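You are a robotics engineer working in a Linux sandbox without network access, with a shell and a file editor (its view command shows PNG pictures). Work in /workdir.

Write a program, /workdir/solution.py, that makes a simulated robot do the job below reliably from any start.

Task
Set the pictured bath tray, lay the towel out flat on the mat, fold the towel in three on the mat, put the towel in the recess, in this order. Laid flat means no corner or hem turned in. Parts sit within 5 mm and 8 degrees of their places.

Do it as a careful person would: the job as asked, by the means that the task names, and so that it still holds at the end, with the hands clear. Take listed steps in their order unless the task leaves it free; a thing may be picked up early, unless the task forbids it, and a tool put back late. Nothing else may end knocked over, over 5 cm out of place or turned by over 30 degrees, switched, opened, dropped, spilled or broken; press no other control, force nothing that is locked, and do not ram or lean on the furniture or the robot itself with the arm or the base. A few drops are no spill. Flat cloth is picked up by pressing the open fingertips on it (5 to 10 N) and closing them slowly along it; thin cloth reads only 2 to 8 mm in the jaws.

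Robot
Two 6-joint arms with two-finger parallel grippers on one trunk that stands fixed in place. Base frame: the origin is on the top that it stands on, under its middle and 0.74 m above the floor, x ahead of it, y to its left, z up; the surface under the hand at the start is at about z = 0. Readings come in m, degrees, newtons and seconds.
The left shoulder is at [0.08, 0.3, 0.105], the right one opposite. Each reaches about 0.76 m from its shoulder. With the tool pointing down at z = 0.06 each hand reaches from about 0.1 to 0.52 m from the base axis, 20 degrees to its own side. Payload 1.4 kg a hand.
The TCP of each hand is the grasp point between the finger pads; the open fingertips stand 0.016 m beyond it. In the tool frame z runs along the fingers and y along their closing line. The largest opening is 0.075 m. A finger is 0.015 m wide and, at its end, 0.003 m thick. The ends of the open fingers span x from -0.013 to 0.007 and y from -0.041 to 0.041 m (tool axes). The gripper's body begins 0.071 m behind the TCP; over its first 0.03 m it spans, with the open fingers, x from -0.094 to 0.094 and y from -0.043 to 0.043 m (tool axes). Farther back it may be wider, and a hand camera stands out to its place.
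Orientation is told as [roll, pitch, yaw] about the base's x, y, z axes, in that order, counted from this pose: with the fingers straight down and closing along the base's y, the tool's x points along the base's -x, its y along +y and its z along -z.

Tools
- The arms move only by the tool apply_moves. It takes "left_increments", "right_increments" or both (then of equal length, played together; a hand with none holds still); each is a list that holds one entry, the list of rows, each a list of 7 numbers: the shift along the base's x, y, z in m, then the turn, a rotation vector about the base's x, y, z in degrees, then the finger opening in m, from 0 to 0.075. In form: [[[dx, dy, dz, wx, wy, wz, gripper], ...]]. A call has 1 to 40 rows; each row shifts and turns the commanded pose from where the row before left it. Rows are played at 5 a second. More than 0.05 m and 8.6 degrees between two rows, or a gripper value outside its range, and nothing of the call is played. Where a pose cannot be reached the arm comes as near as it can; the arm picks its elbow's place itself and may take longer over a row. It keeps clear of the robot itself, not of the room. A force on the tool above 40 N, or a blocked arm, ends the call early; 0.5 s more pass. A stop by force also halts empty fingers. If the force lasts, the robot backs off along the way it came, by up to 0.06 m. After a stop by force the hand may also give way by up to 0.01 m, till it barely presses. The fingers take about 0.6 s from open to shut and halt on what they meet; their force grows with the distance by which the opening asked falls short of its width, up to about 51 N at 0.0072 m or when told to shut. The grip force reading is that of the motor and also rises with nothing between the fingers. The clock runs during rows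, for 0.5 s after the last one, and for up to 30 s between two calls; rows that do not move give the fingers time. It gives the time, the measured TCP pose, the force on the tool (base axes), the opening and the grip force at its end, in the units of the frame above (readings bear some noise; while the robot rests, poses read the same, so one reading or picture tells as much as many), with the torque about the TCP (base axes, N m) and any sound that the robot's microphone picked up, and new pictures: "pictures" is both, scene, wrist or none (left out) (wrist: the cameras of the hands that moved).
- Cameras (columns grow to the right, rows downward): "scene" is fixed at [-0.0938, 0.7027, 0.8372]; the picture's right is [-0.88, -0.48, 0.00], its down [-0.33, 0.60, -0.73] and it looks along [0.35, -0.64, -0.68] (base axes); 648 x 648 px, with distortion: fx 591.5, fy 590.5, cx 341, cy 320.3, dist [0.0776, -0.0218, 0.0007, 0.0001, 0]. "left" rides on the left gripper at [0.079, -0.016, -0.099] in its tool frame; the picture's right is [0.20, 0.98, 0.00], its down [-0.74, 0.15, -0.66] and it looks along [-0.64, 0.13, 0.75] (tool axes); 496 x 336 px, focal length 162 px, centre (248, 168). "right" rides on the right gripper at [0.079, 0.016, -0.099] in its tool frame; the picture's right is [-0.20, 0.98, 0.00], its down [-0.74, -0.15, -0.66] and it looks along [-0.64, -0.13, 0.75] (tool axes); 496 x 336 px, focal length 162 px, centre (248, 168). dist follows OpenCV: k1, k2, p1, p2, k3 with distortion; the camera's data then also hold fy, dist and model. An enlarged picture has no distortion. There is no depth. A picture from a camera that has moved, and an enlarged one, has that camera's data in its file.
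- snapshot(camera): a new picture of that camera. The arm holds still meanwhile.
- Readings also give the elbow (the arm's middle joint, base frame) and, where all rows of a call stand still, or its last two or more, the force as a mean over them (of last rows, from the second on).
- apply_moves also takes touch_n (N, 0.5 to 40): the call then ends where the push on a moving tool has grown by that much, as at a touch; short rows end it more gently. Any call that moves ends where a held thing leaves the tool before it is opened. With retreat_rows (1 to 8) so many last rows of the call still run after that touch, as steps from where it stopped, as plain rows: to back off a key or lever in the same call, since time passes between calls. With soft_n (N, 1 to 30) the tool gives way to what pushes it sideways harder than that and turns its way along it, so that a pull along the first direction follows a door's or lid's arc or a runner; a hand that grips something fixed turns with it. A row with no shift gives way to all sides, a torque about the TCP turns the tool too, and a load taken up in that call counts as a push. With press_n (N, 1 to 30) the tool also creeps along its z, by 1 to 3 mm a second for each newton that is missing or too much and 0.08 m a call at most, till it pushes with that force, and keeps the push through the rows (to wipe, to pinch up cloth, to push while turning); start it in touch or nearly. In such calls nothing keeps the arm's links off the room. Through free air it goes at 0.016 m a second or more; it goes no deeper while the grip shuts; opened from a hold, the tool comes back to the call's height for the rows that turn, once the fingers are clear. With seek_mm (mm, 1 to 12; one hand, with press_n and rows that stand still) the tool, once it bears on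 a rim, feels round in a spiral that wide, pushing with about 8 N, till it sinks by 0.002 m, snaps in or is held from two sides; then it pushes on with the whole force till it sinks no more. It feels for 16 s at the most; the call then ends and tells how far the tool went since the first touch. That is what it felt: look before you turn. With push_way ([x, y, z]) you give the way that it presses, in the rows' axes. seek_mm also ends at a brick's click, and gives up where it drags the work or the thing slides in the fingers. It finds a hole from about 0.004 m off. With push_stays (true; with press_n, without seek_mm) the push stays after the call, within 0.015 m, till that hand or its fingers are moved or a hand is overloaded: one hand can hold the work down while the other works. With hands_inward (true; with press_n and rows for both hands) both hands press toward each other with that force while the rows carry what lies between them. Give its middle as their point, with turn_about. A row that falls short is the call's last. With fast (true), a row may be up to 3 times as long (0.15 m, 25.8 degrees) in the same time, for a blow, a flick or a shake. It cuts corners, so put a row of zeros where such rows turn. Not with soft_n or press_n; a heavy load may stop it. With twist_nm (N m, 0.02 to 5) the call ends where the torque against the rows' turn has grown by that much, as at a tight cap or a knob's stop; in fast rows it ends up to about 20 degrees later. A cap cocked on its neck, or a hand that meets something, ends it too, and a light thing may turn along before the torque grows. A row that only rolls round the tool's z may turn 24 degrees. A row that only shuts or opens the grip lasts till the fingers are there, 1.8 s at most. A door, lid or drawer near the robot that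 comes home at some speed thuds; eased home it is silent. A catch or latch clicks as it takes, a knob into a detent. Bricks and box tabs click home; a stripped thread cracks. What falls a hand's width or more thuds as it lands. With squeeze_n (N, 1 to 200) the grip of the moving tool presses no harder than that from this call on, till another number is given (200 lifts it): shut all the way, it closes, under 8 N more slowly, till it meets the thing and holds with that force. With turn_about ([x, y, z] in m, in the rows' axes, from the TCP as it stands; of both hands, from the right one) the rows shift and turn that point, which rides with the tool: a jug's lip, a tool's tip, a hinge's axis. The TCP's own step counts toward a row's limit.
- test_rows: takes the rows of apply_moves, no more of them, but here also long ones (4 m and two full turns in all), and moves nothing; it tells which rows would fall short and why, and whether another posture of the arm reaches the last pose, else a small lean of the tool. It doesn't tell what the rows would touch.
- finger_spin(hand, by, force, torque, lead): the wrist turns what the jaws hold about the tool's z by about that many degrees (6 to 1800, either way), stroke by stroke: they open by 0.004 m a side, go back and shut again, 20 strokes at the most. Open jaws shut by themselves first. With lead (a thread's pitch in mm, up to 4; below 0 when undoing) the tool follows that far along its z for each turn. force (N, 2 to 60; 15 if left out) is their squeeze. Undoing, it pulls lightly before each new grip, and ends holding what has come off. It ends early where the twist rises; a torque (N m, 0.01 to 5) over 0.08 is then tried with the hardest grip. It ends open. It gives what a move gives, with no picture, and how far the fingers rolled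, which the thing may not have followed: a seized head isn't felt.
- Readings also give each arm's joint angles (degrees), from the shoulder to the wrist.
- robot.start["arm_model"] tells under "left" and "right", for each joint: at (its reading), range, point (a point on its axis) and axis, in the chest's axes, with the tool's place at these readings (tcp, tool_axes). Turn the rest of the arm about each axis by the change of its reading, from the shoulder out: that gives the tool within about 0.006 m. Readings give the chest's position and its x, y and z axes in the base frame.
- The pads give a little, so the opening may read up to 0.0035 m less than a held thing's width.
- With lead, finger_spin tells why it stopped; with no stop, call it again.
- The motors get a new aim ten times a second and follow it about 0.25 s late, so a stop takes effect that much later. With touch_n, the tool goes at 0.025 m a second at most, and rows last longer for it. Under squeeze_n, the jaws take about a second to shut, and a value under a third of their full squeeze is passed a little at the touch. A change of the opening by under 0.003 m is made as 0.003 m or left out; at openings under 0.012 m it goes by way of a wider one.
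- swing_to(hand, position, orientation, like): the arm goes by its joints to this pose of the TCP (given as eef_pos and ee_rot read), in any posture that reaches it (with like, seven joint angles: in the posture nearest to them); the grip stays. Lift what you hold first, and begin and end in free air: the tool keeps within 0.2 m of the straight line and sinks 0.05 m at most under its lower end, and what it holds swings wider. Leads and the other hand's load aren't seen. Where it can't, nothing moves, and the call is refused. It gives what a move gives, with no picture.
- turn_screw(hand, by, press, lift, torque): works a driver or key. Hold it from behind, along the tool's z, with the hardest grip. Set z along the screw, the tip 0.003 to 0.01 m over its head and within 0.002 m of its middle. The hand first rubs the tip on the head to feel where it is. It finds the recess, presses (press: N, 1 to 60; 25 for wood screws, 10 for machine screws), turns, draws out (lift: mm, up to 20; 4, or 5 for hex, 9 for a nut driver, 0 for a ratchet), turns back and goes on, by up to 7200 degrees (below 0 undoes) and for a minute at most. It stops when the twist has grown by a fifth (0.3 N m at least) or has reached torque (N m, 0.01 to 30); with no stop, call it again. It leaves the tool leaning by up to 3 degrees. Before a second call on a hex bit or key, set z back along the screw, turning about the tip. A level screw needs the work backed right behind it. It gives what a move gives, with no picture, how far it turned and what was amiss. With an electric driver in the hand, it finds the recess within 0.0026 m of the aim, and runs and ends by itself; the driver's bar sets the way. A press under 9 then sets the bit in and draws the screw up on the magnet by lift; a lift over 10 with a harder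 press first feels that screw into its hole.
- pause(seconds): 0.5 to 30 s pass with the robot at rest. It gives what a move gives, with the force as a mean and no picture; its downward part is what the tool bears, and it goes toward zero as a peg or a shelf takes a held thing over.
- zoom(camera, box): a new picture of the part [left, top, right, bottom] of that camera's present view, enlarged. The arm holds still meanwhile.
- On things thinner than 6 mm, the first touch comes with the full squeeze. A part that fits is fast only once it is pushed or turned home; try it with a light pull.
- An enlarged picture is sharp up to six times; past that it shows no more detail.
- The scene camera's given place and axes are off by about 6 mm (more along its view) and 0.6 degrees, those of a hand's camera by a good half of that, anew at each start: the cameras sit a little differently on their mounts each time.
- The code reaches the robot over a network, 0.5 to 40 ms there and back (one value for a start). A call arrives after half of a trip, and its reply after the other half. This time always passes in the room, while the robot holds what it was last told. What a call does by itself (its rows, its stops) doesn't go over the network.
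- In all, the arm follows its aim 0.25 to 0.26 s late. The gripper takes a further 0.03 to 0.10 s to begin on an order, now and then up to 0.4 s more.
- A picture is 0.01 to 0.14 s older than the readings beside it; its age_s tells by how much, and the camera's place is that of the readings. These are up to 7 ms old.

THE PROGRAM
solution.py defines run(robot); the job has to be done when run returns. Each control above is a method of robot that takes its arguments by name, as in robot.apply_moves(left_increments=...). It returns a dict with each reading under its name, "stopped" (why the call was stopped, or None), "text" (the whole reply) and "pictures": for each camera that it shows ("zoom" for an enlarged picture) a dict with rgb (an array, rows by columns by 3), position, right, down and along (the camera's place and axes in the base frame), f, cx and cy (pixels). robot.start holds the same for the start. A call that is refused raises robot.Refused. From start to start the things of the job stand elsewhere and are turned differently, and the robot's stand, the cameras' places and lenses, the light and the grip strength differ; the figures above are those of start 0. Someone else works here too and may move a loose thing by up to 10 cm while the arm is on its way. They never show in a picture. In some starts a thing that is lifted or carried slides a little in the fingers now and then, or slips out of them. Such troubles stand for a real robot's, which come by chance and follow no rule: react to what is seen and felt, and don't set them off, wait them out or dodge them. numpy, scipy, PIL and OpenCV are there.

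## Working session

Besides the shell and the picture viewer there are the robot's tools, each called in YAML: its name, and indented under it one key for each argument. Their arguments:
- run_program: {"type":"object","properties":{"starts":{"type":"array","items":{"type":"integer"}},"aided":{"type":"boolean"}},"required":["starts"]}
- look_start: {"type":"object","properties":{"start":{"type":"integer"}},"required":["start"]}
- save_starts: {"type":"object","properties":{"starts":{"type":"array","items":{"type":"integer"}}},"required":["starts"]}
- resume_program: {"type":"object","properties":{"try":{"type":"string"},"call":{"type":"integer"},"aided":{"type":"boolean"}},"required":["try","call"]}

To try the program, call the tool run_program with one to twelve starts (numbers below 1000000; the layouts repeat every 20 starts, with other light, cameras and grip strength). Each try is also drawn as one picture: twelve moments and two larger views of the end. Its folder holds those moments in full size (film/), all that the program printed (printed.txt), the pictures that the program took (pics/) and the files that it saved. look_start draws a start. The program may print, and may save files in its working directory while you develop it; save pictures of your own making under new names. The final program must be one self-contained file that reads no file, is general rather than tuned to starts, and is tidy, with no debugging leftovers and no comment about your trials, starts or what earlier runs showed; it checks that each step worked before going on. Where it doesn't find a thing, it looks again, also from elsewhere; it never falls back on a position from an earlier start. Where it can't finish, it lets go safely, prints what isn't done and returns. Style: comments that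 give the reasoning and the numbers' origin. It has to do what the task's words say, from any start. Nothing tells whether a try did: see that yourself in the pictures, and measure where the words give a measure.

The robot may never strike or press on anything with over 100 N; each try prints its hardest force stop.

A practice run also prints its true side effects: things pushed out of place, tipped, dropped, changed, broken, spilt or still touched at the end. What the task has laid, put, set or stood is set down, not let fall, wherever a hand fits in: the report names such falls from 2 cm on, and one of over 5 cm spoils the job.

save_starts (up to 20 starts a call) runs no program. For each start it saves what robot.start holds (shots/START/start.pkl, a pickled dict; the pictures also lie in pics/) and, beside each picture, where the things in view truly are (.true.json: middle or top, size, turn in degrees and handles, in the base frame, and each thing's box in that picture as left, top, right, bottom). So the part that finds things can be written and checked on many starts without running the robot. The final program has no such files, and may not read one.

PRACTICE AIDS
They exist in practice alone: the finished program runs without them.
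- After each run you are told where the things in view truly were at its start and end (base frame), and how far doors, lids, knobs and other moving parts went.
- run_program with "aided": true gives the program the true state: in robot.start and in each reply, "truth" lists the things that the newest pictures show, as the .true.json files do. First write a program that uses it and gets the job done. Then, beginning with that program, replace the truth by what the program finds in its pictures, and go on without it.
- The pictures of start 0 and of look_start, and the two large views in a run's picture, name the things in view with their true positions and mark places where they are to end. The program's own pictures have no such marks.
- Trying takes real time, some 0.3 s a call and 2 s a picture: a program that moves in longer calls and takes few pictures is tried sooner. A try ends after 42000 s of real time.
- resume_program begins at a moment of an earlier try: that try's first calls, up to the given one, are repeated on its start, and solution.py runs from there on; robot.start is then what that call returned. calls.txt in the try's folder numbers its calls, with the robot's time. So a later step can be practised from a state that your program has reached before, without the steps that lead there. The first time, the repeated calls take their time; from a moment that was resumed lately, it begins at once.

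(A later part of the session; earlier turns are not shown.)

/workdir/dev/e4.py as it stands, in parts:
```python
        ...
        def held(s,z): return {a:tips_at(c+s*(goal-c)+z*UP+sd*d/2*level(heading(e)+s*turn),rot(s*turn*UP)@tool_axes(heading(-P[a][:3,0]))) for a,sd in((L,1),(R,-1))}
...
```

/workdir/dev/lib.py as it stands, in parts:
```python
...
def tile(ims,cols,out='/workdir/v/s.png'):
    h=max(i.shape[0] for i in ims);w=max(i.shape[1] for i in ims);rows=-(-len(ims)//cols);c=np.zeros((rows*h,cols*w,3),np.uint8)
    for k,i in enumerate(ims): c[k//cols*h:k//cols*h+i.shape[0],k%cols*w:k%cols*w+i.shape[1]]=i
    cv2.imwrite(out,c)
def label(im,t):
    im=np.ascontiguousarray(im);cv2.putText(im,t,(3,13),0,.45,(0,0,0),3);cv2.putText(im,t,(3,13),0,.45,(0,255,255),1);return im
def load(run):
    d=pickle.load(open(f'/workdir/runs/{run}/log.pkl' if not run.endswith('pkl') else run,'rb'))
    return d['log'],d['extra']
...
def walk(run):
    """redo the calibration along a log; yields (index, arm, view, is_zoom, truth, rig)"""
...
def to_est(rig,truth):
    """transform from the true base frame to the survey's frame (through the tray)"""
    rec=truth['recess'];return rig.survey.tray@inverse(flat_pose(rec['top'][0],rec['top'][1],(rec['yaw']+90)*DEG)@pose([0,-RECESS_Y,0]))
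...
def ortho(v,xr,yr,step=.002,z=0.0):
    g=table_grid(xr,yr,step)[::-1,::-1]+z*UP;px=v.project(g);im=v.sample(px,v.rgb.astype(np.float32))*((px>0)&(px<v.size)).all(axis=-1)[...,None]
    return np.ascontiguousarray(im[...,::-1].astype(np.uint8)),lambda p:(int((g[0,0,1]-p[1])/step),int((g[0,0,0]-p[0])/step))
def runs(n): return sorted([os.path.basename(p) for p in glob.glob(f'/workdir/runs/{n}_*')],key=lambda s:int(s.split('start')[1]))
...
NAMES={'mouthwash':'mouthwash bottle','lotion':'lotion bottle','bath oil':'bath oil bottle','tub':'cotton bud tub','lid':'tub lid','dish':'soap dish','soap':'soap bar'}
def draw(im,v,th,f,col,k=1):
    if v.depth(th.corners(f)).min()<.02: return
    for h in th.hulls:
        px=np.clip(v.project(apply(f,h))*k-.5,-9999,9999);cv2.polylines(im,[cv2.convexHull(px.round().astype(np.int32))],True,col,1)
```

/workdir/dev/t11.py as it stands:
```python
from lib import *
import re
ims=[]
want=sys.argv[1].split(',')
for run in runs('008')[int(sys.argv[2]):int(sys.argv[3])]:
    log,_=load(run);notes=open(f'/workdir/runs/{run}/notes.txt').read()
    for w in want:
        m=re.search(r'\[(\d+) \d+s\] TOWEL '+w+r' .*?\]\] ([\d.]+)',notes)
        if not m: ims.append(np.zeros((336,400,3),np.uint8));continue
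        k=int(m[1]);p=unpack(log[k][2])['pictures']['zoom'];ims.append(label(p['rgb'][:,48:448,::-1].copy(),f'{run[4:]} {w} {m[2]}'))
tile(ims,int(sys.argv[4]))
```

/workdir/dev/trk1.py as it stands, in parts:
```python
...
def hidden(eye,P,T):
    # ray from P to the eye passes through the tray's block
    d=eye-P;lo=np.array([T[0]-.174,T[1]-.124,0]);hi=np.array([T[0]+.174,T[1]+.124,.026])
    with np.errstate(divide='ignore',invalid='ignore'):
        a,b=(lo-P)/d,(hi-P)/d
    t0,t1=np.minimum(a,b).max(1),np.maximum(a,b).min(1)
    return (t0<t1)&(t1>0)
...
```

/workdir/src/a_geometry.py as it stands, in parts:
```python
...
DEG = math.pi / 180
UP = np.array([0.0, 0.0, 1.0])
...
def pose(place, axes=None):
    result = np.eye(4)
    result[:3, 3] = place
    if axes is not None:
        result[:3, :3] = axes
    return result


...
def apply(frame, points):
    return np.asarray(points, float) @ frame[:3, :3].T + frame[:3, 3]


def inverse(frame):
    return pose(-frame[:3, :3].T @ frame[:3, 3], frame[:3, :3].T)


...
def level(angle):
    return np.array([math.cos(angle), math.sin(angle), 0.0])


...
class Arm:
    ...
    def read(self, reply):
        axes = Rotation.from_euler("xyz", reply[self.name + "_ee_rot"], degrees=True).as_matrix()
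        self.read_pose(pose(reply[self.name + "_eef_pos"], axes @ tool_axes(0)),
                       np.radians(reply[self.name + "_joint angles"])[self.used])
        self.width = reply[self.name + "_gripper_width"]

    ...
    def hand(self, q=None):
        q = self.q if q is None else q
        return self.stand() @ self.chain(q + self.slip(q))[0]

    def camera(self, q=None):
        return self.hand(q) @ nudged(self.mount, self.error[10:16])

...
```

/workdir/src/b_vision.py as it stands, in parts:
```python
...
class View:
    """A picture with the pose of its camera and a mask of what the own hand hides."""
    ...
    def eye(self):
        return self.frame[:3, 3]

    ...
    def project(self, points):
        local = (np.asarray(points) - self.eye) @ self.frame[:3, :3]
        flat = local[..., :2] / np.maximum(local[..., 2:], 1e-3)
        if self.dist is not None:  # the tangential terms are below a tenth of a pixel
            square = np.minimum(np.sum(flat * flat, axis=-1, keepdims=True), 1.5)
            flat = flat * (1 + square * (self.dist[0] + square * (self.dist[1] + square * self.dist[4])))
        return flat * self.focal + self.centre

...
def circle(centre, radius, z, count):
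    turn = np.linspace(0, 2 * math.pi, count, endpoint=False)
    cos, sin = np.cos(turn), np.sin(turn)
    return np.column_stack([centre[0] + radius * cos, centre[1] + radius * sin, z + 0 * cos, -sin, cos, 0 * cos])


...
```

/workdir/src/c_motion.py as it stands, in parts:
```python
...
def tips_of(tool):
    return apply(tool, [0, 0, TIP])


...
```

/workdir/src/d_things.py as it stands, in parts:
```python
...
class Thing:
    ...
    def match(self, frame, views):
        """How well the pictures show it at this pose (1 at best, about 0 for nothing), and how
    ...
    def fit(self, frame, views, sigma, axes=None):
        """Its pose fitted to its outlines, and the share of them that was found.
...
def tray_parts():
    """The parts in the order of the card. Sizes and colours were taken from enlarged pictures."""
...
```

View /workdir/v/s.png

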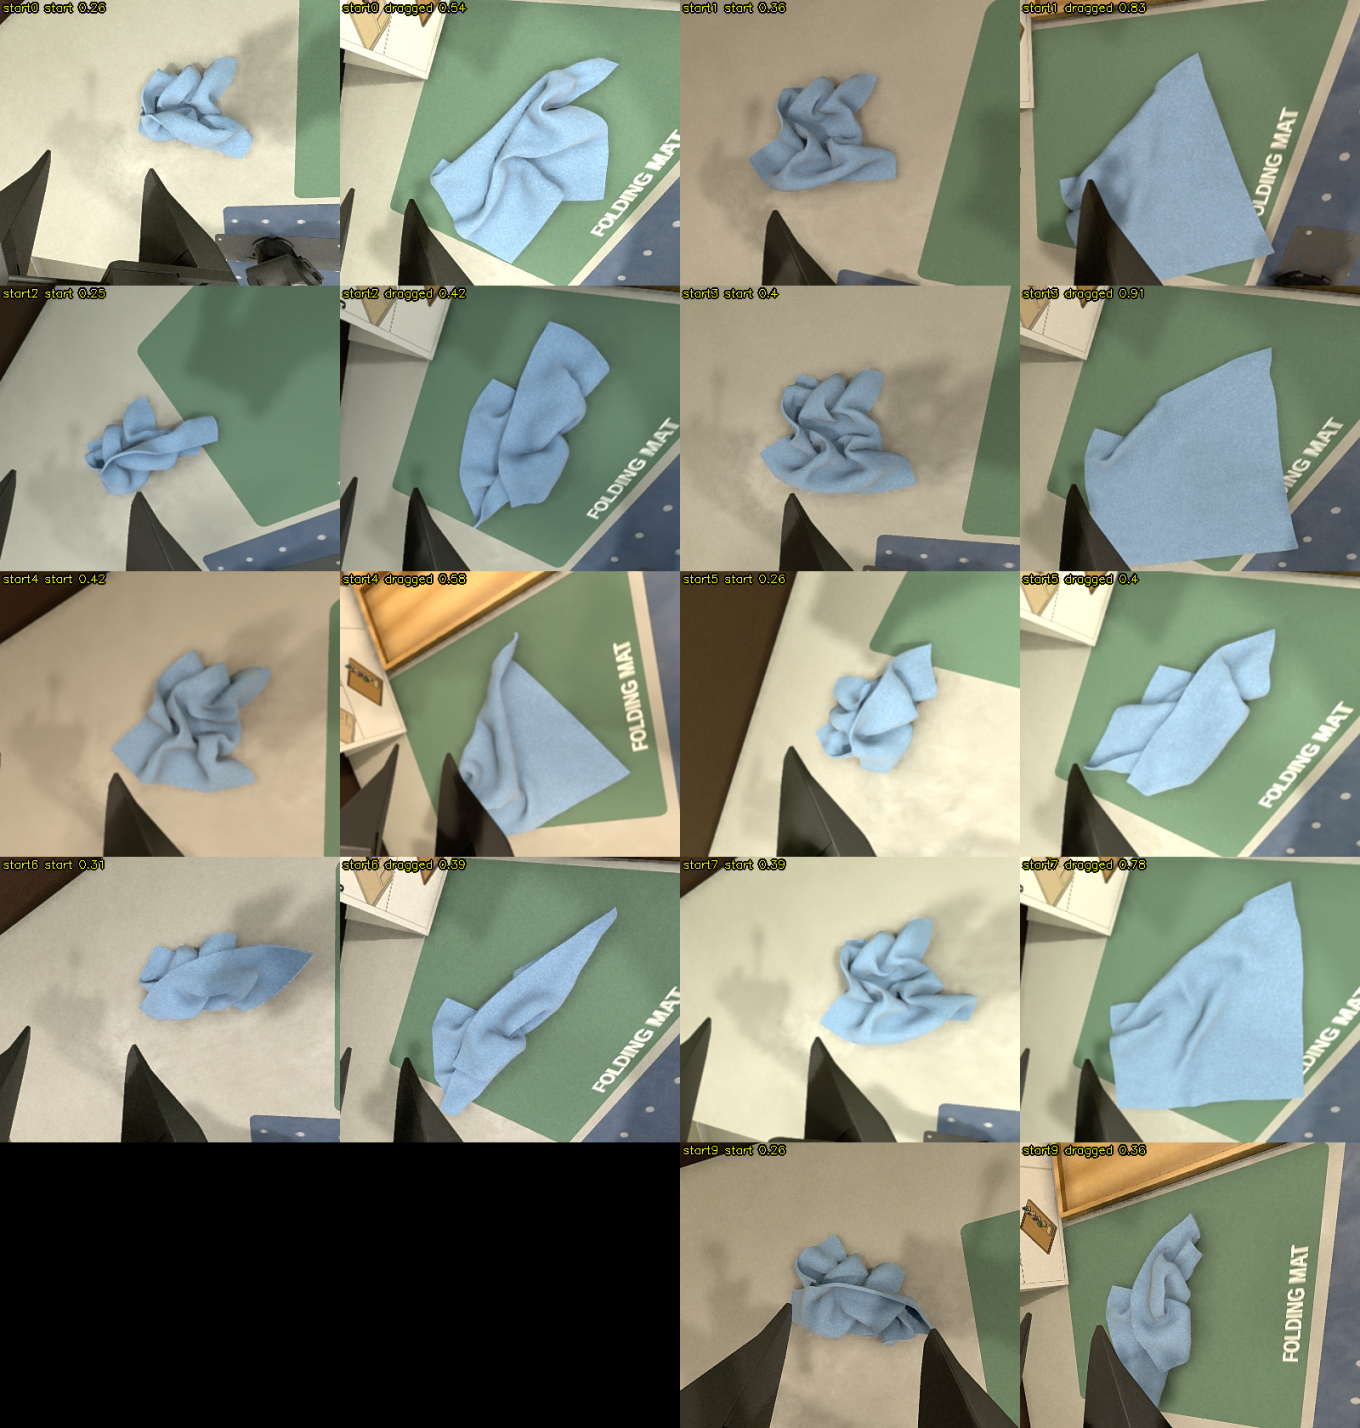

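```bash
cd /workdir/dev; for s in 0 1 3 4 5 7 9 11; do echo == $s; grep -E "pre |taut|TOWEL lay" ../runs/008_start$s/notes.txt | sed -E 's/\[\[.*\]\]//; s/stopped in row//' | cut -c1-210 | head -8; done; python3 t11.py lay1,lay2,foldTrue,foldFalse 0 12 8; python3 -c "
import cv2;im=cv2.imread('/workdir/v/s.png');cv2.imwrite('/workdir/v/s.png',cv2.resize(im,None,fx=.6,fy=.6,interpolation=cv2.INTER_AREA))"; pip list 2>/dev/null | head -30
```

```text
== 0
== 1
[55 118s] pre None l: tip[0.445 0.263 0.329] F[-3.1, -0.1, -4.8] w0.0025 r: tip[0.45  0.026 0.327] F[-1.2, -1.1, -1.4] w0.004
[56 120s] taut  2 (right hand): the force on the tool changed by as much as was asked; the commanded pose now lies on the row's line, as far along as the tool got l: tip[0.445 0.263 0.33 ] F[-0.7, -0.6, 0.5] w0
[56 120s] taut distance 0.23681878929112724
[71 147s] TOWEL lay1 True  0.9 0.029
[84 167s] pre None l: tip[0.445 0.267 0.329] F[-3.2, -0.4, -4.5] w0.0022 r: tip[0.449 0.023 0.324] F[-1.8, -1.0, -1.1] w0.0076
[85 168s] taut  1 (right hand): the force on the tool changed by as much as was asked; the commanded pose now lies on the row's line, as far along as the tool got l: tip[0.446 0.267 0.331] F[-0.1, -0.4, 0.0] w0
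[85 168s] taut distance 0.24375365004111277
[100 194s] TOWEL lay2 True  0.85 0.029
== 3
[55 124s] pre None l: tip[0.504 0.187 0.33 ] F[-3.6, 1.3, -4.9] w0.0 r: tip[ 0.495 -0.036  0.329] F[-3.4, -1.8, -3.3] w0.0033
[56 125s] taut  2 (right hand): the force on the tool changed by as much as was asked; the commanded pose now lies on the row's line, as far along as the tool got l: tip[0.504 0.188 0.33 ] F[2.7, -0.4, 3.4] w0.
[56 125s] taut distance 0.22392140990888695
[69 144s] TOWEL lay1 True  0.36 0.037
[83 163s] pre  2 (left hand): the arm was blocked (arm near the other arm); the commanded pose is now the measured one l: tip[0.403 0.043 0.247] F[3.3, -1.5, 1.8] w0.0 r: tip[ 0.437 -0.071  0.113] F[1.5, 0.1, -
[84 165s] taut  3 (left hand): the force on the tool changed by as much as was asked; the commanded pose now lies on the row's line, as far along as the tool got l: tip[0.402 0.046 0.249] F[2.6, -1.4, 1.9] w0.0
[84 165s] taut distance 0.19425200558347025
== 4
[54 107s] pre None l: tip[0.512 0.192 0.329] F[-4.2, 0.2, -4.8] w0.0044 r: tip[ 0.515 -0.02   0.328] F[0.3, 1.9, 1.0] w0.0057
[55 108s] taut  2 (right hand): the force on the tool changed by as much as was asked; the commanded pose now lies on the row's line, as far along as the tool got l: tip[0.512 0.192 0.329] F[0.5, -0.6, 0.8] w0.
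[55 108s] taut distance 0.21116880711692992
[70 134s] TOWEL lay1 True  0.64 0.042
[84 156s] pre None l: tip[0.32  0.189 0.068] F[-0.3, 1.1, -0.6] w0.0 r: tip[ 0.413 -0.022  0.115] F[-2.7, -2.7, -2.0] w0.0
[85 160s] taut  12 (right hand): the force on the tool changed by as much as was asked; the commanded pose now lies on the row's line, as far along as the tool got l: tip[0.348 0.202 0.112] F[0.8, -0.2, 1.0] w0
[85 160s] taut distance 0.25730212984026885
[100 181s] TOWEL lay2 True  0.67 0.039
== 5
== 7
[58 118s] pre None l: tip[0.511 0.207 0.333] F[-4.8, 0.9, -5.5] w0.0 r: tip[ 0.504 -0.033  0.337] F[-3.7, -3.4, -4.3] w0.0038
[59 119s] taut  2 (right hand): the force on the tool changed by as much as was asked; the commanded pose now lies on the row's line, as far along as the tool got l: tip[0.51  0.207 0.333] F[2.5, 0.1, 4.3] w0.0
[59 119s] taut distance 0.23922653539785316
[73 139s] TOWEL lay1 True  0.31 0.039
[87 157s] pre None l: tip[0.508 0.17  0.335] F[-4.4, 0.3, -5.7] w0.0 r: tip[ 0.508 -0.001  0.333] F[-3.5, -1.9, -3.5] w0.0
[88 158s] taut  2 (right hand): the force on the tool changed by as much as was asked; the commanded pose now lies on the row's line, as far along as the tool got l: tip[0.507 0.171 0.334] F[2.7, -0.7, 2.7] w0.
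[88 158s] taut distance 0.17141239069865144
[102 177s] TOWEL lay2 True  0.31 0.039
== 9
== 11
[55 94s] pre None l: tip[0.508 0.204 0.33 ] F[-4.3, -0.4, -4.5] w0.0032 r: tip[ 0.506 -0.041  0.329] F[-3.0, -2.3, -3.6] w0.0038
[56 95s] taut  2 (left hand): the force on the tool changed by as much as was asked; the commanded pose now lies on the row's line, as far along as the tool got l: tip[0.508 0.205 0.331] F[0.5, -0.2, -0.4] w0.0
[56 95s] taut distance 0.24269428359416192
[71 116s] TOWEL lay1 True  0.73 0.058
```

View /workdir/v/s.png

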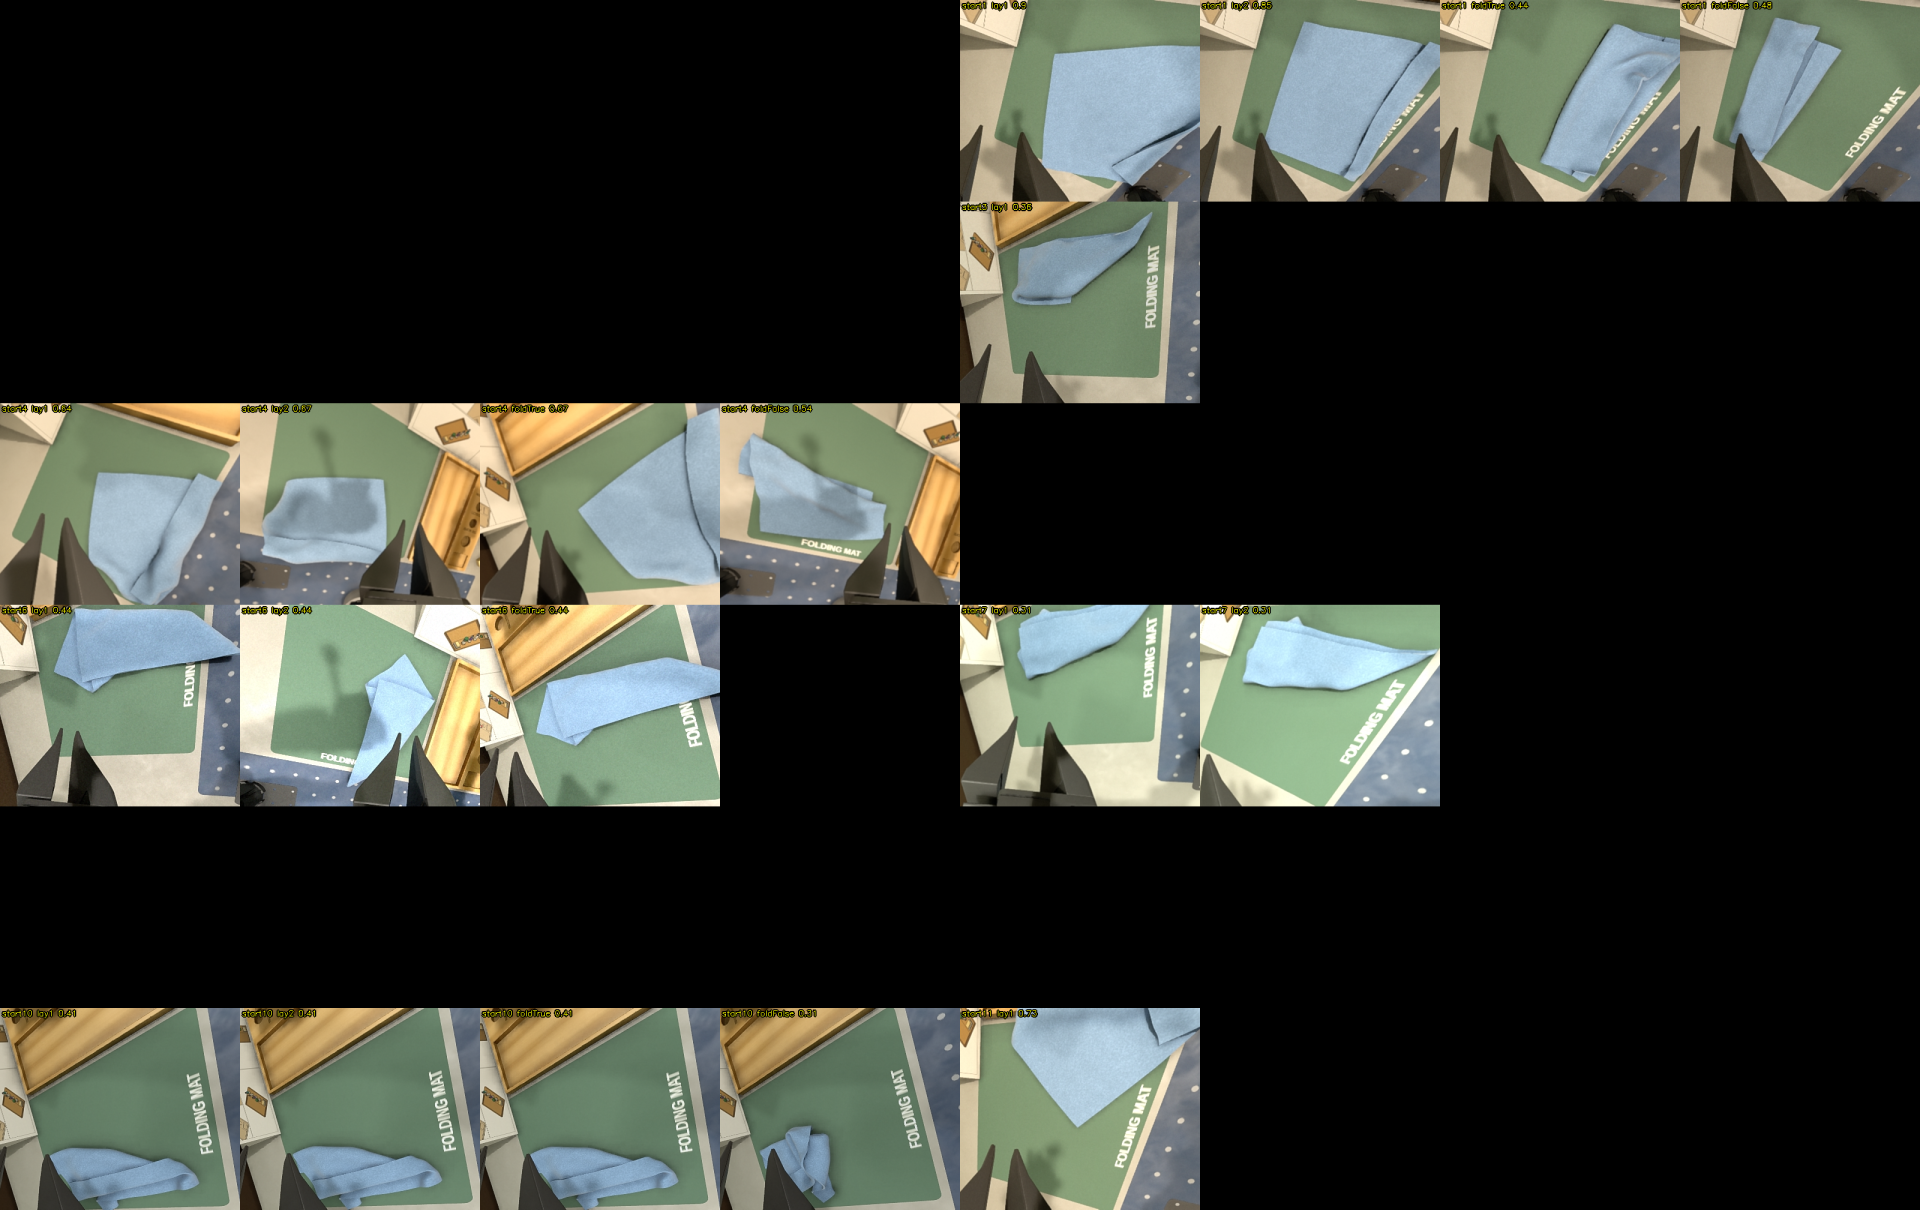

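```bash
cd /workdir/dev; cat > t12.py <<'E'
from lib import *
import re
for run in runs('008'):
    log,_=load(run);lines=open(f'/workdir/runs/{run}/notes.txt').read().split('\n');out=[]
    for i,l in enumerate(lines):
        m=re.match(r'\[(\d+) \d+s\] (low|pressed|shut|lifted|up|pre|laid|folded) ',l)
        if not m: continue
        k=int(m[1]);r=log[k][2]
        if m[2]=='low': out.append(' |'+('SHORT' if any('reach' in key for j in range(k-3,k+1) for key in log[j][2]) else ''))
        if m[2] in('shut','lifted','up','laid','folded'): out.append(f"{m[2][:2]}{r['left_gripper_width']*1e3:.0f}/{min(r['right_gripper_width']*1e3,99):.0f}")
    print(run[9:],lines[0][7:],' '.join(out))
E
python3 t12.py; grep -n "pinch" ../runs/008_start{1,3,7}/notes.txt | cut -c1-200
```

```text
0 0 V3 1  | sh7/75 li6/75
1 1 V3 2  | sh6/75 li6/75  | sh3/4 li3/4 up2/4 la2/4  | sh6/8 li2/8 up2/8 la2/2  | sh7/4 li7/4 fo7/4  | sh7/4 li7/4 fo7/4  | sh6/8 li5/4
2 2 V3 3  | sh8/75 li7/75
3 3 V1a 1  | sh6/75 li5/75  | sh0/4 li0/4 up0/3 la0/3  |SHORT sh0/0 li0/0 up0/0
4 4 V1a 3  | sh4/75 li4/75  | sh5/7 li5/6 up4/6 la4/6  |SHORT sh0/0 li0/0 up0/0 la0/0  |SHORT sh0/0 li0/0 fo0/0  | sh4/3 li4/3 fo4/3  | sh8/4 li4/4
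5 5 V1b 1  | sh8/75 li7/75
6 6 V1b 3  | sh4/75 li4/75  | sh0/7 li0/7 up0/6 la0/4  |SHORT sh0/0 li0/0 up0/0 la0/0  |SHORT sh0/0 li0/0 fo0/0  | sh8/6 li0/3
7 7 V2 1  | sh7/75 li4/75  | sh0/4 li0/4 up0/4 la0/4  |SHORT sh0/0 li0/0 up0/0 la0/0
8 8 V2 2 
9 9 V2 3  | sh4/75 li4/75
10 10 V4 1  | sh9/75 li8/75  |SHORT sh5/0 li5/0 up5/0 la2/0  |SHORT sh0/0 li0/0 up0/0 la0/0  |SHORT sh0/0 li0/0 fo0/0  | sh0/6 li0/3 fo0/3  | sh0/0 li0/0
11 11 V4 3  | sh2/75 li2/75  | sh7/12 li3/4 up3/4 la3/4
../runs/008_start1/notes.txt:3:[29 55s] pinch {'left': (array([0.276, 0.404, 0.   ]), 153, 0)}
../runs/008_start1/notes.txt:11:[43 93s] pinch {'left': (array([0.406, 0.205, 0.   ]), 53, 0), 'right': (array([0.252, 0.026, 0.   ]), 161, 0)}
../runs/008_start1/notes.txt:25:[71 147s] pinch {'left': (array([0.287, 0.323, 0.   ]), 107, 0), 'right': (array([0.361, 0.081, 0.   ]), 107, 8)}
../runs/008_start1/notes.txt:39:[100 194s] pinch {'left': (array([0.358, 0.278, 0.   ]), 93, 0), 'right': (array([0.372, 0.024, 0.   ]), 93, 0)}
../runs/008_start1/notes.txt:47:[125 234s] pinch {'left': (array([0.185, 0.261, 0.   ]), 91, 0), 'right': (array([0.189, 0.015, 0.   ]), 91, 12)}
../runs/008_start1/notes.txt:56:[147 276s] pinch {'left': (array([0.335, 0.278, 0.   ]), 95, 0), 'right': (array([0.354, 0.039, 0.   ]), 95, 0)}
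../runs/008_start3/notes.txt:3:[28 51s] pinch {'left': (array([0.267, 0.352, 0.   ]), 144, 0)}
../runs/008_start3/notes.txt:11:[42 97s] pinch {'left': (array([0.455, 0.12 , 0.   ]), 39, 0), 'right': (array([ 0.295, -0.031,  0.   ]), 159, 0)}
../runs/008_start3/notes.txt:25:[69 144s] pinch {'left': (array([ 0.429, -0.098,  0.   ]), 20, 28), 'right': (array([ 0.425, -0.086,  0.   ]), -160, 0)}
../runs/008_start7/notes.txt:3:[32 58s] pinch {'left': (array([0.332, 0.377, 0.   ]), 149, 0)}
../runs/008_start7/notes.txt:11:[46 97s] pinch {'left': (array([0.47 , 0.132, 0.   ]), 70, 0), 'right': (array([ 0.33 , -0.053,  0.   ]), 167, 0)}
../runs/008_start7/notes.txt:25:[73 139s] pinch {'left': (array([ 0.438, -0.061,  0.   ]), 121, 36), 'right': (array([ 0.439, -0.04 ,  0.   ]), 41, 0)}
../runs/008_start7/notes.txt:39:[102 177s] pinch {'left': (array([ 0.438, -0.061,  0.   ]), 121, 36), 'right': (array([ 0.439, -0.04 ,  0.   ]), 41, 0)}
../runs/008_start7/notes.txt:42:    l,r=edge_pair(rig,C,far);sp={L:corner_spot(C,l,r,var),R:corner_spot(C,r,l,var)};P=pinch(rig,sp,var[3]);peek(rig,rig.arms);w_=-way if far else way
../runs/008_start7/notes.txt:44:  File "solution.py", line 1068, in pinch
```

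```bash
cd /workdir/dev; cat > t13.py <<'E'
from lib import *
import re
ims=[]
for run in ['008_start1','008_start3','008_start6','008_start7','008_start11']:
    lines=open(f'/workdir/runs/{run}/notes.txt').read().split('\n')
    ks=[int(re.match(r'\[(\d+)',l)[1]) for l in lines if ' lifted ' in l];k=ks[1]
    pl=[l for l in lines if ' pinch ' in l][1];P=[np.array([float(x) for x in m[0].split(',')]+[float(m[1])]) for m in re.findall(r'array\(\[([^\]]*)\]\), (-?\d+)',pl)]
    kd=int(re.match(r'\[(\d+)',[l for l in lines if 'TOWEL dragged' in l][0])[1])
    for j,arm,v,z,truth,rig in walk(run):
        if j==kd:
            im,px=ortho(v,(.15,.55),(-.13,.33),.00115)
            for p in P:
                for s in(-1,1): cv2.circle(im,px(p[:3]+s*.017*level(p[3]*DEG)),3,(0,0,255),-1)
            ims.append(label(im,run))
        if j in(k+1,k+2): ims.append(label(v.rgb[:,48:448,::-1].copy(),arm.name))
        if j>k+2: break
tile(ims,6)
E
python3 t13.py; python3 -c "
import cv2;im=cv2.imread('/workdir/v/s.png');cv2.imwrite('/workdir/v/s.png',cv2.resize(im,None,fx=.7,fy=.7,interpolation=cv2.INTER_AREA))"
```

```text
(no output)
```

View /workdir/v/s.png

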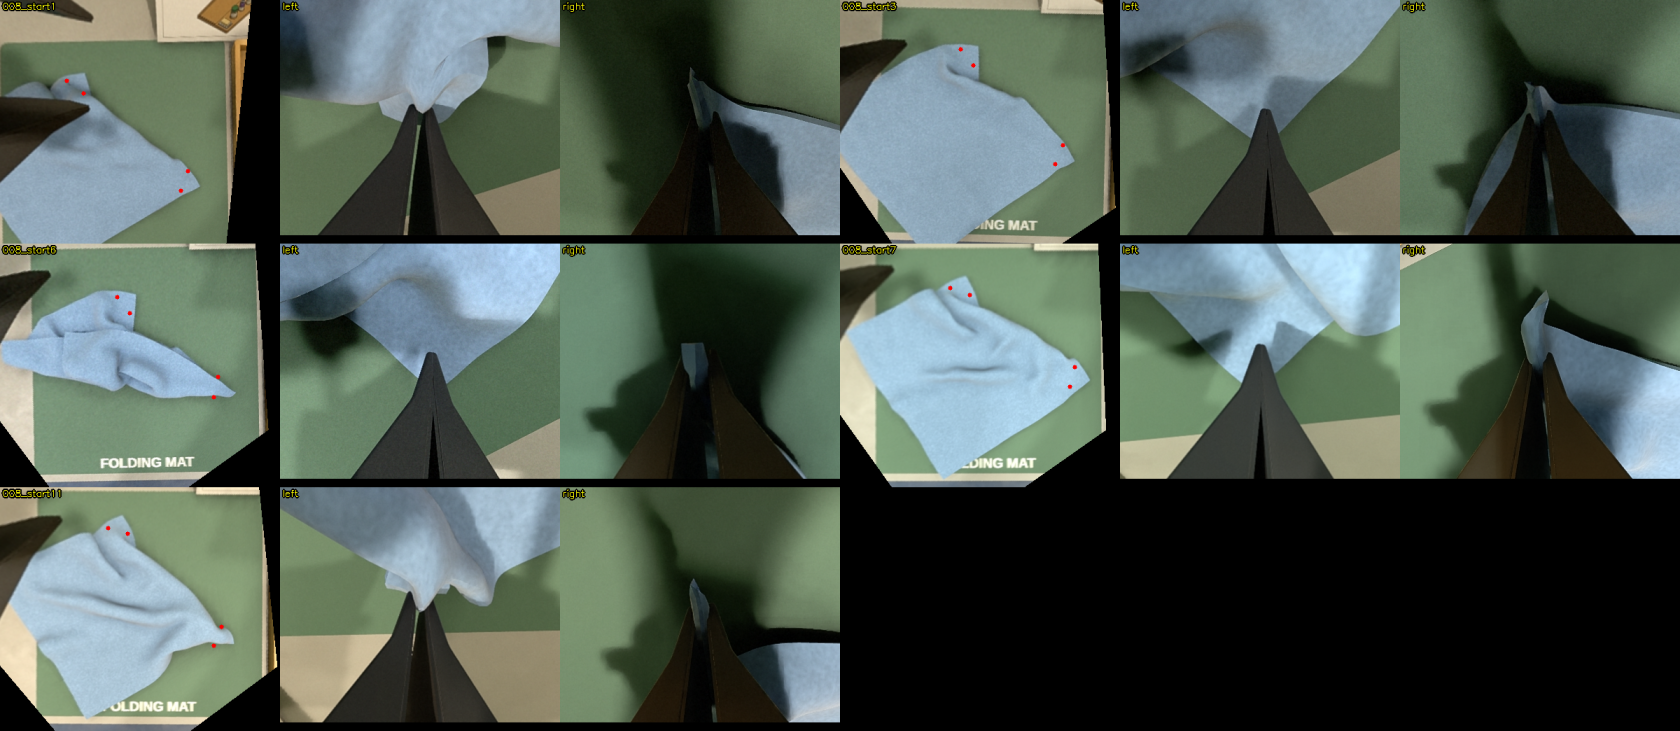

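```bash
cd /workdir/dev; cat > t14.py <<'E'
from lib import *
import re
for run in runs('008'):
    lines=open(f'/workdir/runs/{run}/notes.txt').read().split('\n');log,_=load(run)
    ks=[int(re.match(r'\[(\d+)',l)[1]) for l in lines if ' pressed ' in l]
    if not ks: continue
    for j,arm,v,z,truth,rig in walk(run): pass
    for k in ks:
        if any('reach' in key for j in range(k-4,k+1) for key in log[j][2]): continue
        for a in rig.arms:
            if a.name+'_increments' not in log[k][1]: continue
            o=[]
            for j in(k-1,k,k+1):
                a.read(log[j][2]);T=a.hand();o.append(f"z{tips_of(T)[2]*1e3:5.1f} lev{T[2,1]/DEG:5.1f} Fz{log[j][2][a.name+'_ft_force'][2]:5.1f}")
            print(run[9:],k,a.name[0],' | '.join(o),f"tilt{math.acos(-T[2,2])/DEG:3.0f} dt {log[k+1][2]['time_s']-log[k][2]['time_s']:.1f} w{a.width*1e3:.0f}")
E
python3 t14.py
```

```text
0 33 l z 10.7 lev -0.2 Fz  0.2 | z  4.6 lev -0.6 Fz  7.3 | z  4.1 lev -2.4 Fz  7.9 tilt  3 dt 6.9 w7
1 33 l z 11.7 lev -0.1 Fz  1.4 | z  1.5 lev -0.3 Fz  7.8 | z  1.5 lev -0.6 Fz  8.4 tilt  1 dt 7.2 w6
1 49 l z  9.3 lev -0.0 Fz  1.3 | z  3.3 lev  0.2 Fz  6.9 | z  0.2 lev -0.1 Fz  8.8 tilt  1 dt 7.2 w3
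1 49 r z 10.0 lev  0.0 Fz  0.3 | z  3.1 lev -0.2 Fz  6.9 | z  2.4 lev -0.7 Fz  8.1 tilt  1 dt 7.2 w4
1 78 l z 10.3 lev  0.0 Fz  1.9 | z  0.8 lev  0.0 Fz  9.3 | z  1.9 lev -0.8 Fz  4.7 tilt  1 dt 2.3 w6
1 78 r z 17.4 lev  0.8 Fz -1.7 | z  5.1 lev  0.8 Fz  2.8 | z  4.1 lev  2.9 Fz  2.7 tilt 11 dt 2.3 w8
1 107 l z 10.3 lev  0.0 Fz  0.6 | z  0.9 lev  0.0 Fz  5.5 | z  0.1 lev -1.2 Fz  8.8 tilt  1 dt 7.2 w7
1 107 r z  9.8 lev -0.4 Fz  1.5 | z  3.4 lev -0.3 Fz  5.3 | z  1.8 lev  3.4 Fz  8.4 tilt  3 dt 7.2 w4
1 129 l z 11.5 lev  0.1 Fz  2.1 | z  3.1 lev -0.1 Fz  9.1 | z  3.1 lev -1.6 Fz  8.7 tilt  2 dt 12.0 w7
1 129 r z 11.6 lev -0.2 Fz  1.5 | z  6.6 lev  0.4 Fz  7.4 | z  6.4 lev  2.7 Fz  9.2 tilt 14 dt 12.0 w4
1 154 l z 10.5 lev  0.0 Fz  1.2 | z  3.2 lev -0.1 Fz  7.2 | z  3.3 lev -2.0 Fz  7.2 tilt  2 dt 7.2 w6
1 154 r z 11.8 lev  0.2 Fz -0.6 | z  6.7 lev  1.2 Fz  4.9 | z  5.3 lev  3.8 Fz  7.3 tilt  5 dt 7.2 w8
2 32 l z 11.7 lev -0.1 Fz  2.2 | z  4.8 lev -0.7 Fz  7.4 | z  4.1 lev -2.4 Fz  8.2 tilt  3 dt 6.7 w8
3 32 l z 10.3 lev -0.3 Fz  1.6 | z  5.3 lev -0.7 Fz  8.0 | z  5.0 lev -1.3 Fz  9.4 tilt  1 dt 11.6 w6
3 49 l z 10.1 lev  0.1 Fz  1.6 | z  7.8 lev  0.2 Fz  7.7 | z  7.5 lev  0.3 Fz  7.8 tilt  1 dt 7.2 w0
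3 49 r z  9.7 lev  0.1 Fz -0.4 | z  3.0 lev  0.0 Fz  7.3 | z  2.5 lev  0.0 Fz  8.3 tilt  0 dt 7.2 w4
4 33 l z 11.4 lev -0.1 Fz  1.5 | z  2.9 lev  0.1 Fz  7.6 | z  2.7 lev -0.3 Fz  7.8 tilt  1 dt 2.5 w4
4 48 l z 11.8 lev  0.1 Fz  3.1 | z  8.2 lev  0.1 Fz  6.9 | z  9.9 lev -1.1 Fz  8.3 tilt  2 dt 7.0 w5
4 48 r z 10.0 lev  0.0 Fz  1.9 | z -1.6 lev  0.2 Fz  6.9 | z -1.8 lev  1.0 Fz  8.3 tilt  1 dt 7.0 w7
4 131 l z 11.5 lev -0.2 Fz  1.4 | z  3.7 lev  0.3 Fz  9.1 | z  3.3 lev  2.0 Fz  8.2 tilt  2 dt 2.7 w4
4 131 r z 10.7 lev -0.2 Fz  1.1 | z  2.0 lev -0.5 Fz  8.1 | z  0.5 lev -0.8 Fz  7.5 tilt  1 dt 2.7 w3
4 151 l z 11.2 lev -0.1 Fz  1.6 | z  2.4 lev -0.3 Fz  8.1 | z  2.5 lev -2.6 Fz  8.9 tilt  3 dt 6.9 w8
4 151 r z 10.4 lev  0.1 Fz  2.7 | z  3.5 lev  0.9 Fz  6.8 | z  2.2 lev  2.9 Fz  8.9 tilt  3 dt 6.9 w4
5 34 l z 11.1 lev -0.1 Fz  3.0 | z  5.5 lev -0.7 Fz  6.9 | z  4.7 lev -1.3 Fz  8.3 tilt  1 dt 2.2 w8
6 33 l z 11.0 lev -0.4 Fz  1.6 | z  2.6 lev -0.4 Fz  7.7 | z  2.1 lev -1.5 Fz  8.3 tilt  2 dt 2.5 w4
6 50 l z 10.6 lev  0.2 Fz  0.0 | z  3.3 lev  0.2 Fz  5.4 | z  2.2 lev  0.9 Fz  8.6 tilt  1 dt 7.1 w0
6 50 r z  9.4 lev  0.2 Fz  0.2 | z -1.5 lev  0.2 Fz  5.9 | z -2.0 lev  0.3 Fz  8.4 tilt  0 dt 7.1 w7
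6 133 l z 10.8 lev -0.4 Fz  1.3 | z  4.2 lev -0.6 Fz  8.4 | z  4.7 lev -2.2 Fz  3.1 tilt  2 dt 1.7 w8
6 133 r z 10.3 lev  0.2 Fz  6.8 | z  9.1 lev  0.3 Fz  8.8 | z 10.7 lev -0.0 Fz  3.5 tilt  4 dt 1.7 w6
7 36 l z 11.2 lev -0.2 Fz  1.6 | z  3.7 lev -1.0 Fz  6.5 | z  3.7 lev -2.1 Fz  8.0 tilt  2 dt 6.6 w7
7 52 l z 10.3 lev  0.0 Fz  0.4 | z  3.8 lev  0.1 Fz  4.8 | z  3.1 lev  0.1 Fz  6.5 tilt  0 dt 2.5 w0
7 52 r z 12.9 lev -0.8 Fz  1.2 | z -0.0 lev -0.9 Fz  6.5 | z -0.4 lev -1.1 Fz  8.4 tilt  1 dt 2.5 w4
9 32 l z 11.1 lev  0.0 Fz  2.5 | z -1.0 lev -0.1 Fz  7.4 | z -1.2 lev -1.6 Fz  8.9 tilt  2 dt 2.8 w4
10 32 l z 11.6 lev -0.2 Fz  2.1 | z  7.1 lev -0.7 Fz  7.3 | z  6.6 lev -2.6 Fz  8.7 tilt  3 dt 6.9 w9
10 132 l z  9.9 lev  0.2 Fz  2.5 | z  7.7 lev  0.3 Fz  6.8 | z  6.8 lev  0.1 Fz  9.0 tilt  1 dt 12.0 w0
10 132 r z 11.6 lev -0.3 Fz  4.2 | z 10.2 lev -0.3 Fz  8.2 | z  9.8 lev -1.2 Fz  8.2 tilt 27 dt 12.0 w6
10 153 l z 11.5 lev  0.1 Fz  1.3 | z  0.3 lev  0.7 Fz  8.2 | z  0.0 lev  0.2 Fz  8.2 tilt  1 dt 2.5 w0
10 153 r z 10.7 lev -0.1 Fz  0.0 | z -0.5 lev -0.2 Fz  7.8 | z -0.8 lev -0.2 Fz  7.8 tilt  5 dt 2.5 w0
11 32 l z 11.8 lev -0.4 Fz  2.1 | z  3.3 lev -0.8 Fz  8.4 | z  3.1 lev -2.3 Fz  9.0 tilt  2 dt 2.7 w2
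11 49 l z  7.5 lev -0.1 Fz  1.0 | z  2.3 lev -0.1 Fz  5.1 | z  2.5 lev -0.3 Fz  2.5 tilt  6 dt 2.3 w7
11 49 r z 10.5 lev  0.2 Fz  0.1 | z -0.9 lev  0.2 Fz  5.2 | z -0.3 lev  0.2 Fz  0.3 tilt  0 dt 2.3 w12
```

```bash
cd /workdir/dev; cat > cache2.py <<'E'
from lib import *
import re
# in-hand and last-look zooms of item runs, with the truth
out=[]
for run in sum((runs(n) for n in sys.argv[1:]),[]):
    lines=open(f'/workdir/runs/{run}/notes.txt').read().split('\n');tags={};name=None
    for l in lines:
        m=re.match(r'\[(\d+) \d+s\] (pick plan (.*?) [\d.]+ tilt|held|last look|CHECK|gripped)',l)
        if not m: continue
        if m[3]: name=m[3]
        else: tags[int(m[1])]=(m[2],name)
    log,_=load(run)
    for k,arm,v,z,truth,rig in walk(run):
        if k in tags and z:
            t=truth[NAMES[tags[k][1]]];T=to_est(rig,truth) if 'recess' in truth else np.eye(4)
            local=arm.camera()@inverse(v.frame);g=[j for j in tags if tags[j][0]=='gripped' and j>k]
            d=dict(run=run,k=k,tag=tags[k][0],name=tags[k][1],view=dict(v.__dict__,smooth=None,maps={},hidden=v.hidden>.1),centre=apply(T,t['centre']),tilt=t['tilt'],hand=inverse(local)@arm.hand(),local=local,width=arm.width,tray=rig.survey.tray)
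            if d['tag']=='last look' and g:
                a=copy.copy(arm);a.read(log[min(g)][2]);d['grip']=inverse(local)@a.hand()
            out.append(d)
pickle.dump(out,open('held.pkl','wb'));print(len(out))
E
cat >> lib.py <<'E'
def helds():
    L=pickle.load(open('/workdir/dev/held.pkl','rb'))
    for d in L:
        v=View.__new__(View);v.__dict__.update(d['view']);v.hidden=v.hidden.astype(np.float32);v.smooth=cv2.GaussianBlur(v.rgb.astype(np.float32),(0,0),.7);d['view']=v
    return L
E
python3 cache2.py 009; cat > t15.py <<'E'
from lib import *
P={t.name:t for t in tray_parts()};ims=[]
for d in helds():
    if (d['run'][9:],d['k']) in [('11',29),('11',55),('11',89),('11',121),('0',60),('0',51),('11',20),('11',112)]:
        th=P[d['name']];v=d['view'];f=pose(d['centre']-th.height/2*UP);f,s=th.fit(f,[v],[.003,.003,.002,1*DEG,1*DEG,.01])
        im=cv2.resize(v.rgb[...,::-1],None,fx=2,fy=2,interpolation=cv2.INTER_CUBIC);im=(255*(im/255)**.7).astype(np.uint8);draw(im,v,th,f,(0,0,255),2)
        cs,_=cv2.findContours(cv2.resize(v.hidden,None,fx=2,fy=2).astype(np.uint8),0,1);cv2.drawContours(im,cs,-1,(255,128,0),1)
        c=(v.project(apply(f,th.height/2*UP))*2).astype(int);x=np.clip(c[0]-210,0,572);ims.append(label(im[:,x:x+420],f"{d['k']} {s:.2f}"))
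tile(ims,4)
E
python3 t15.py
```

```text
85
```

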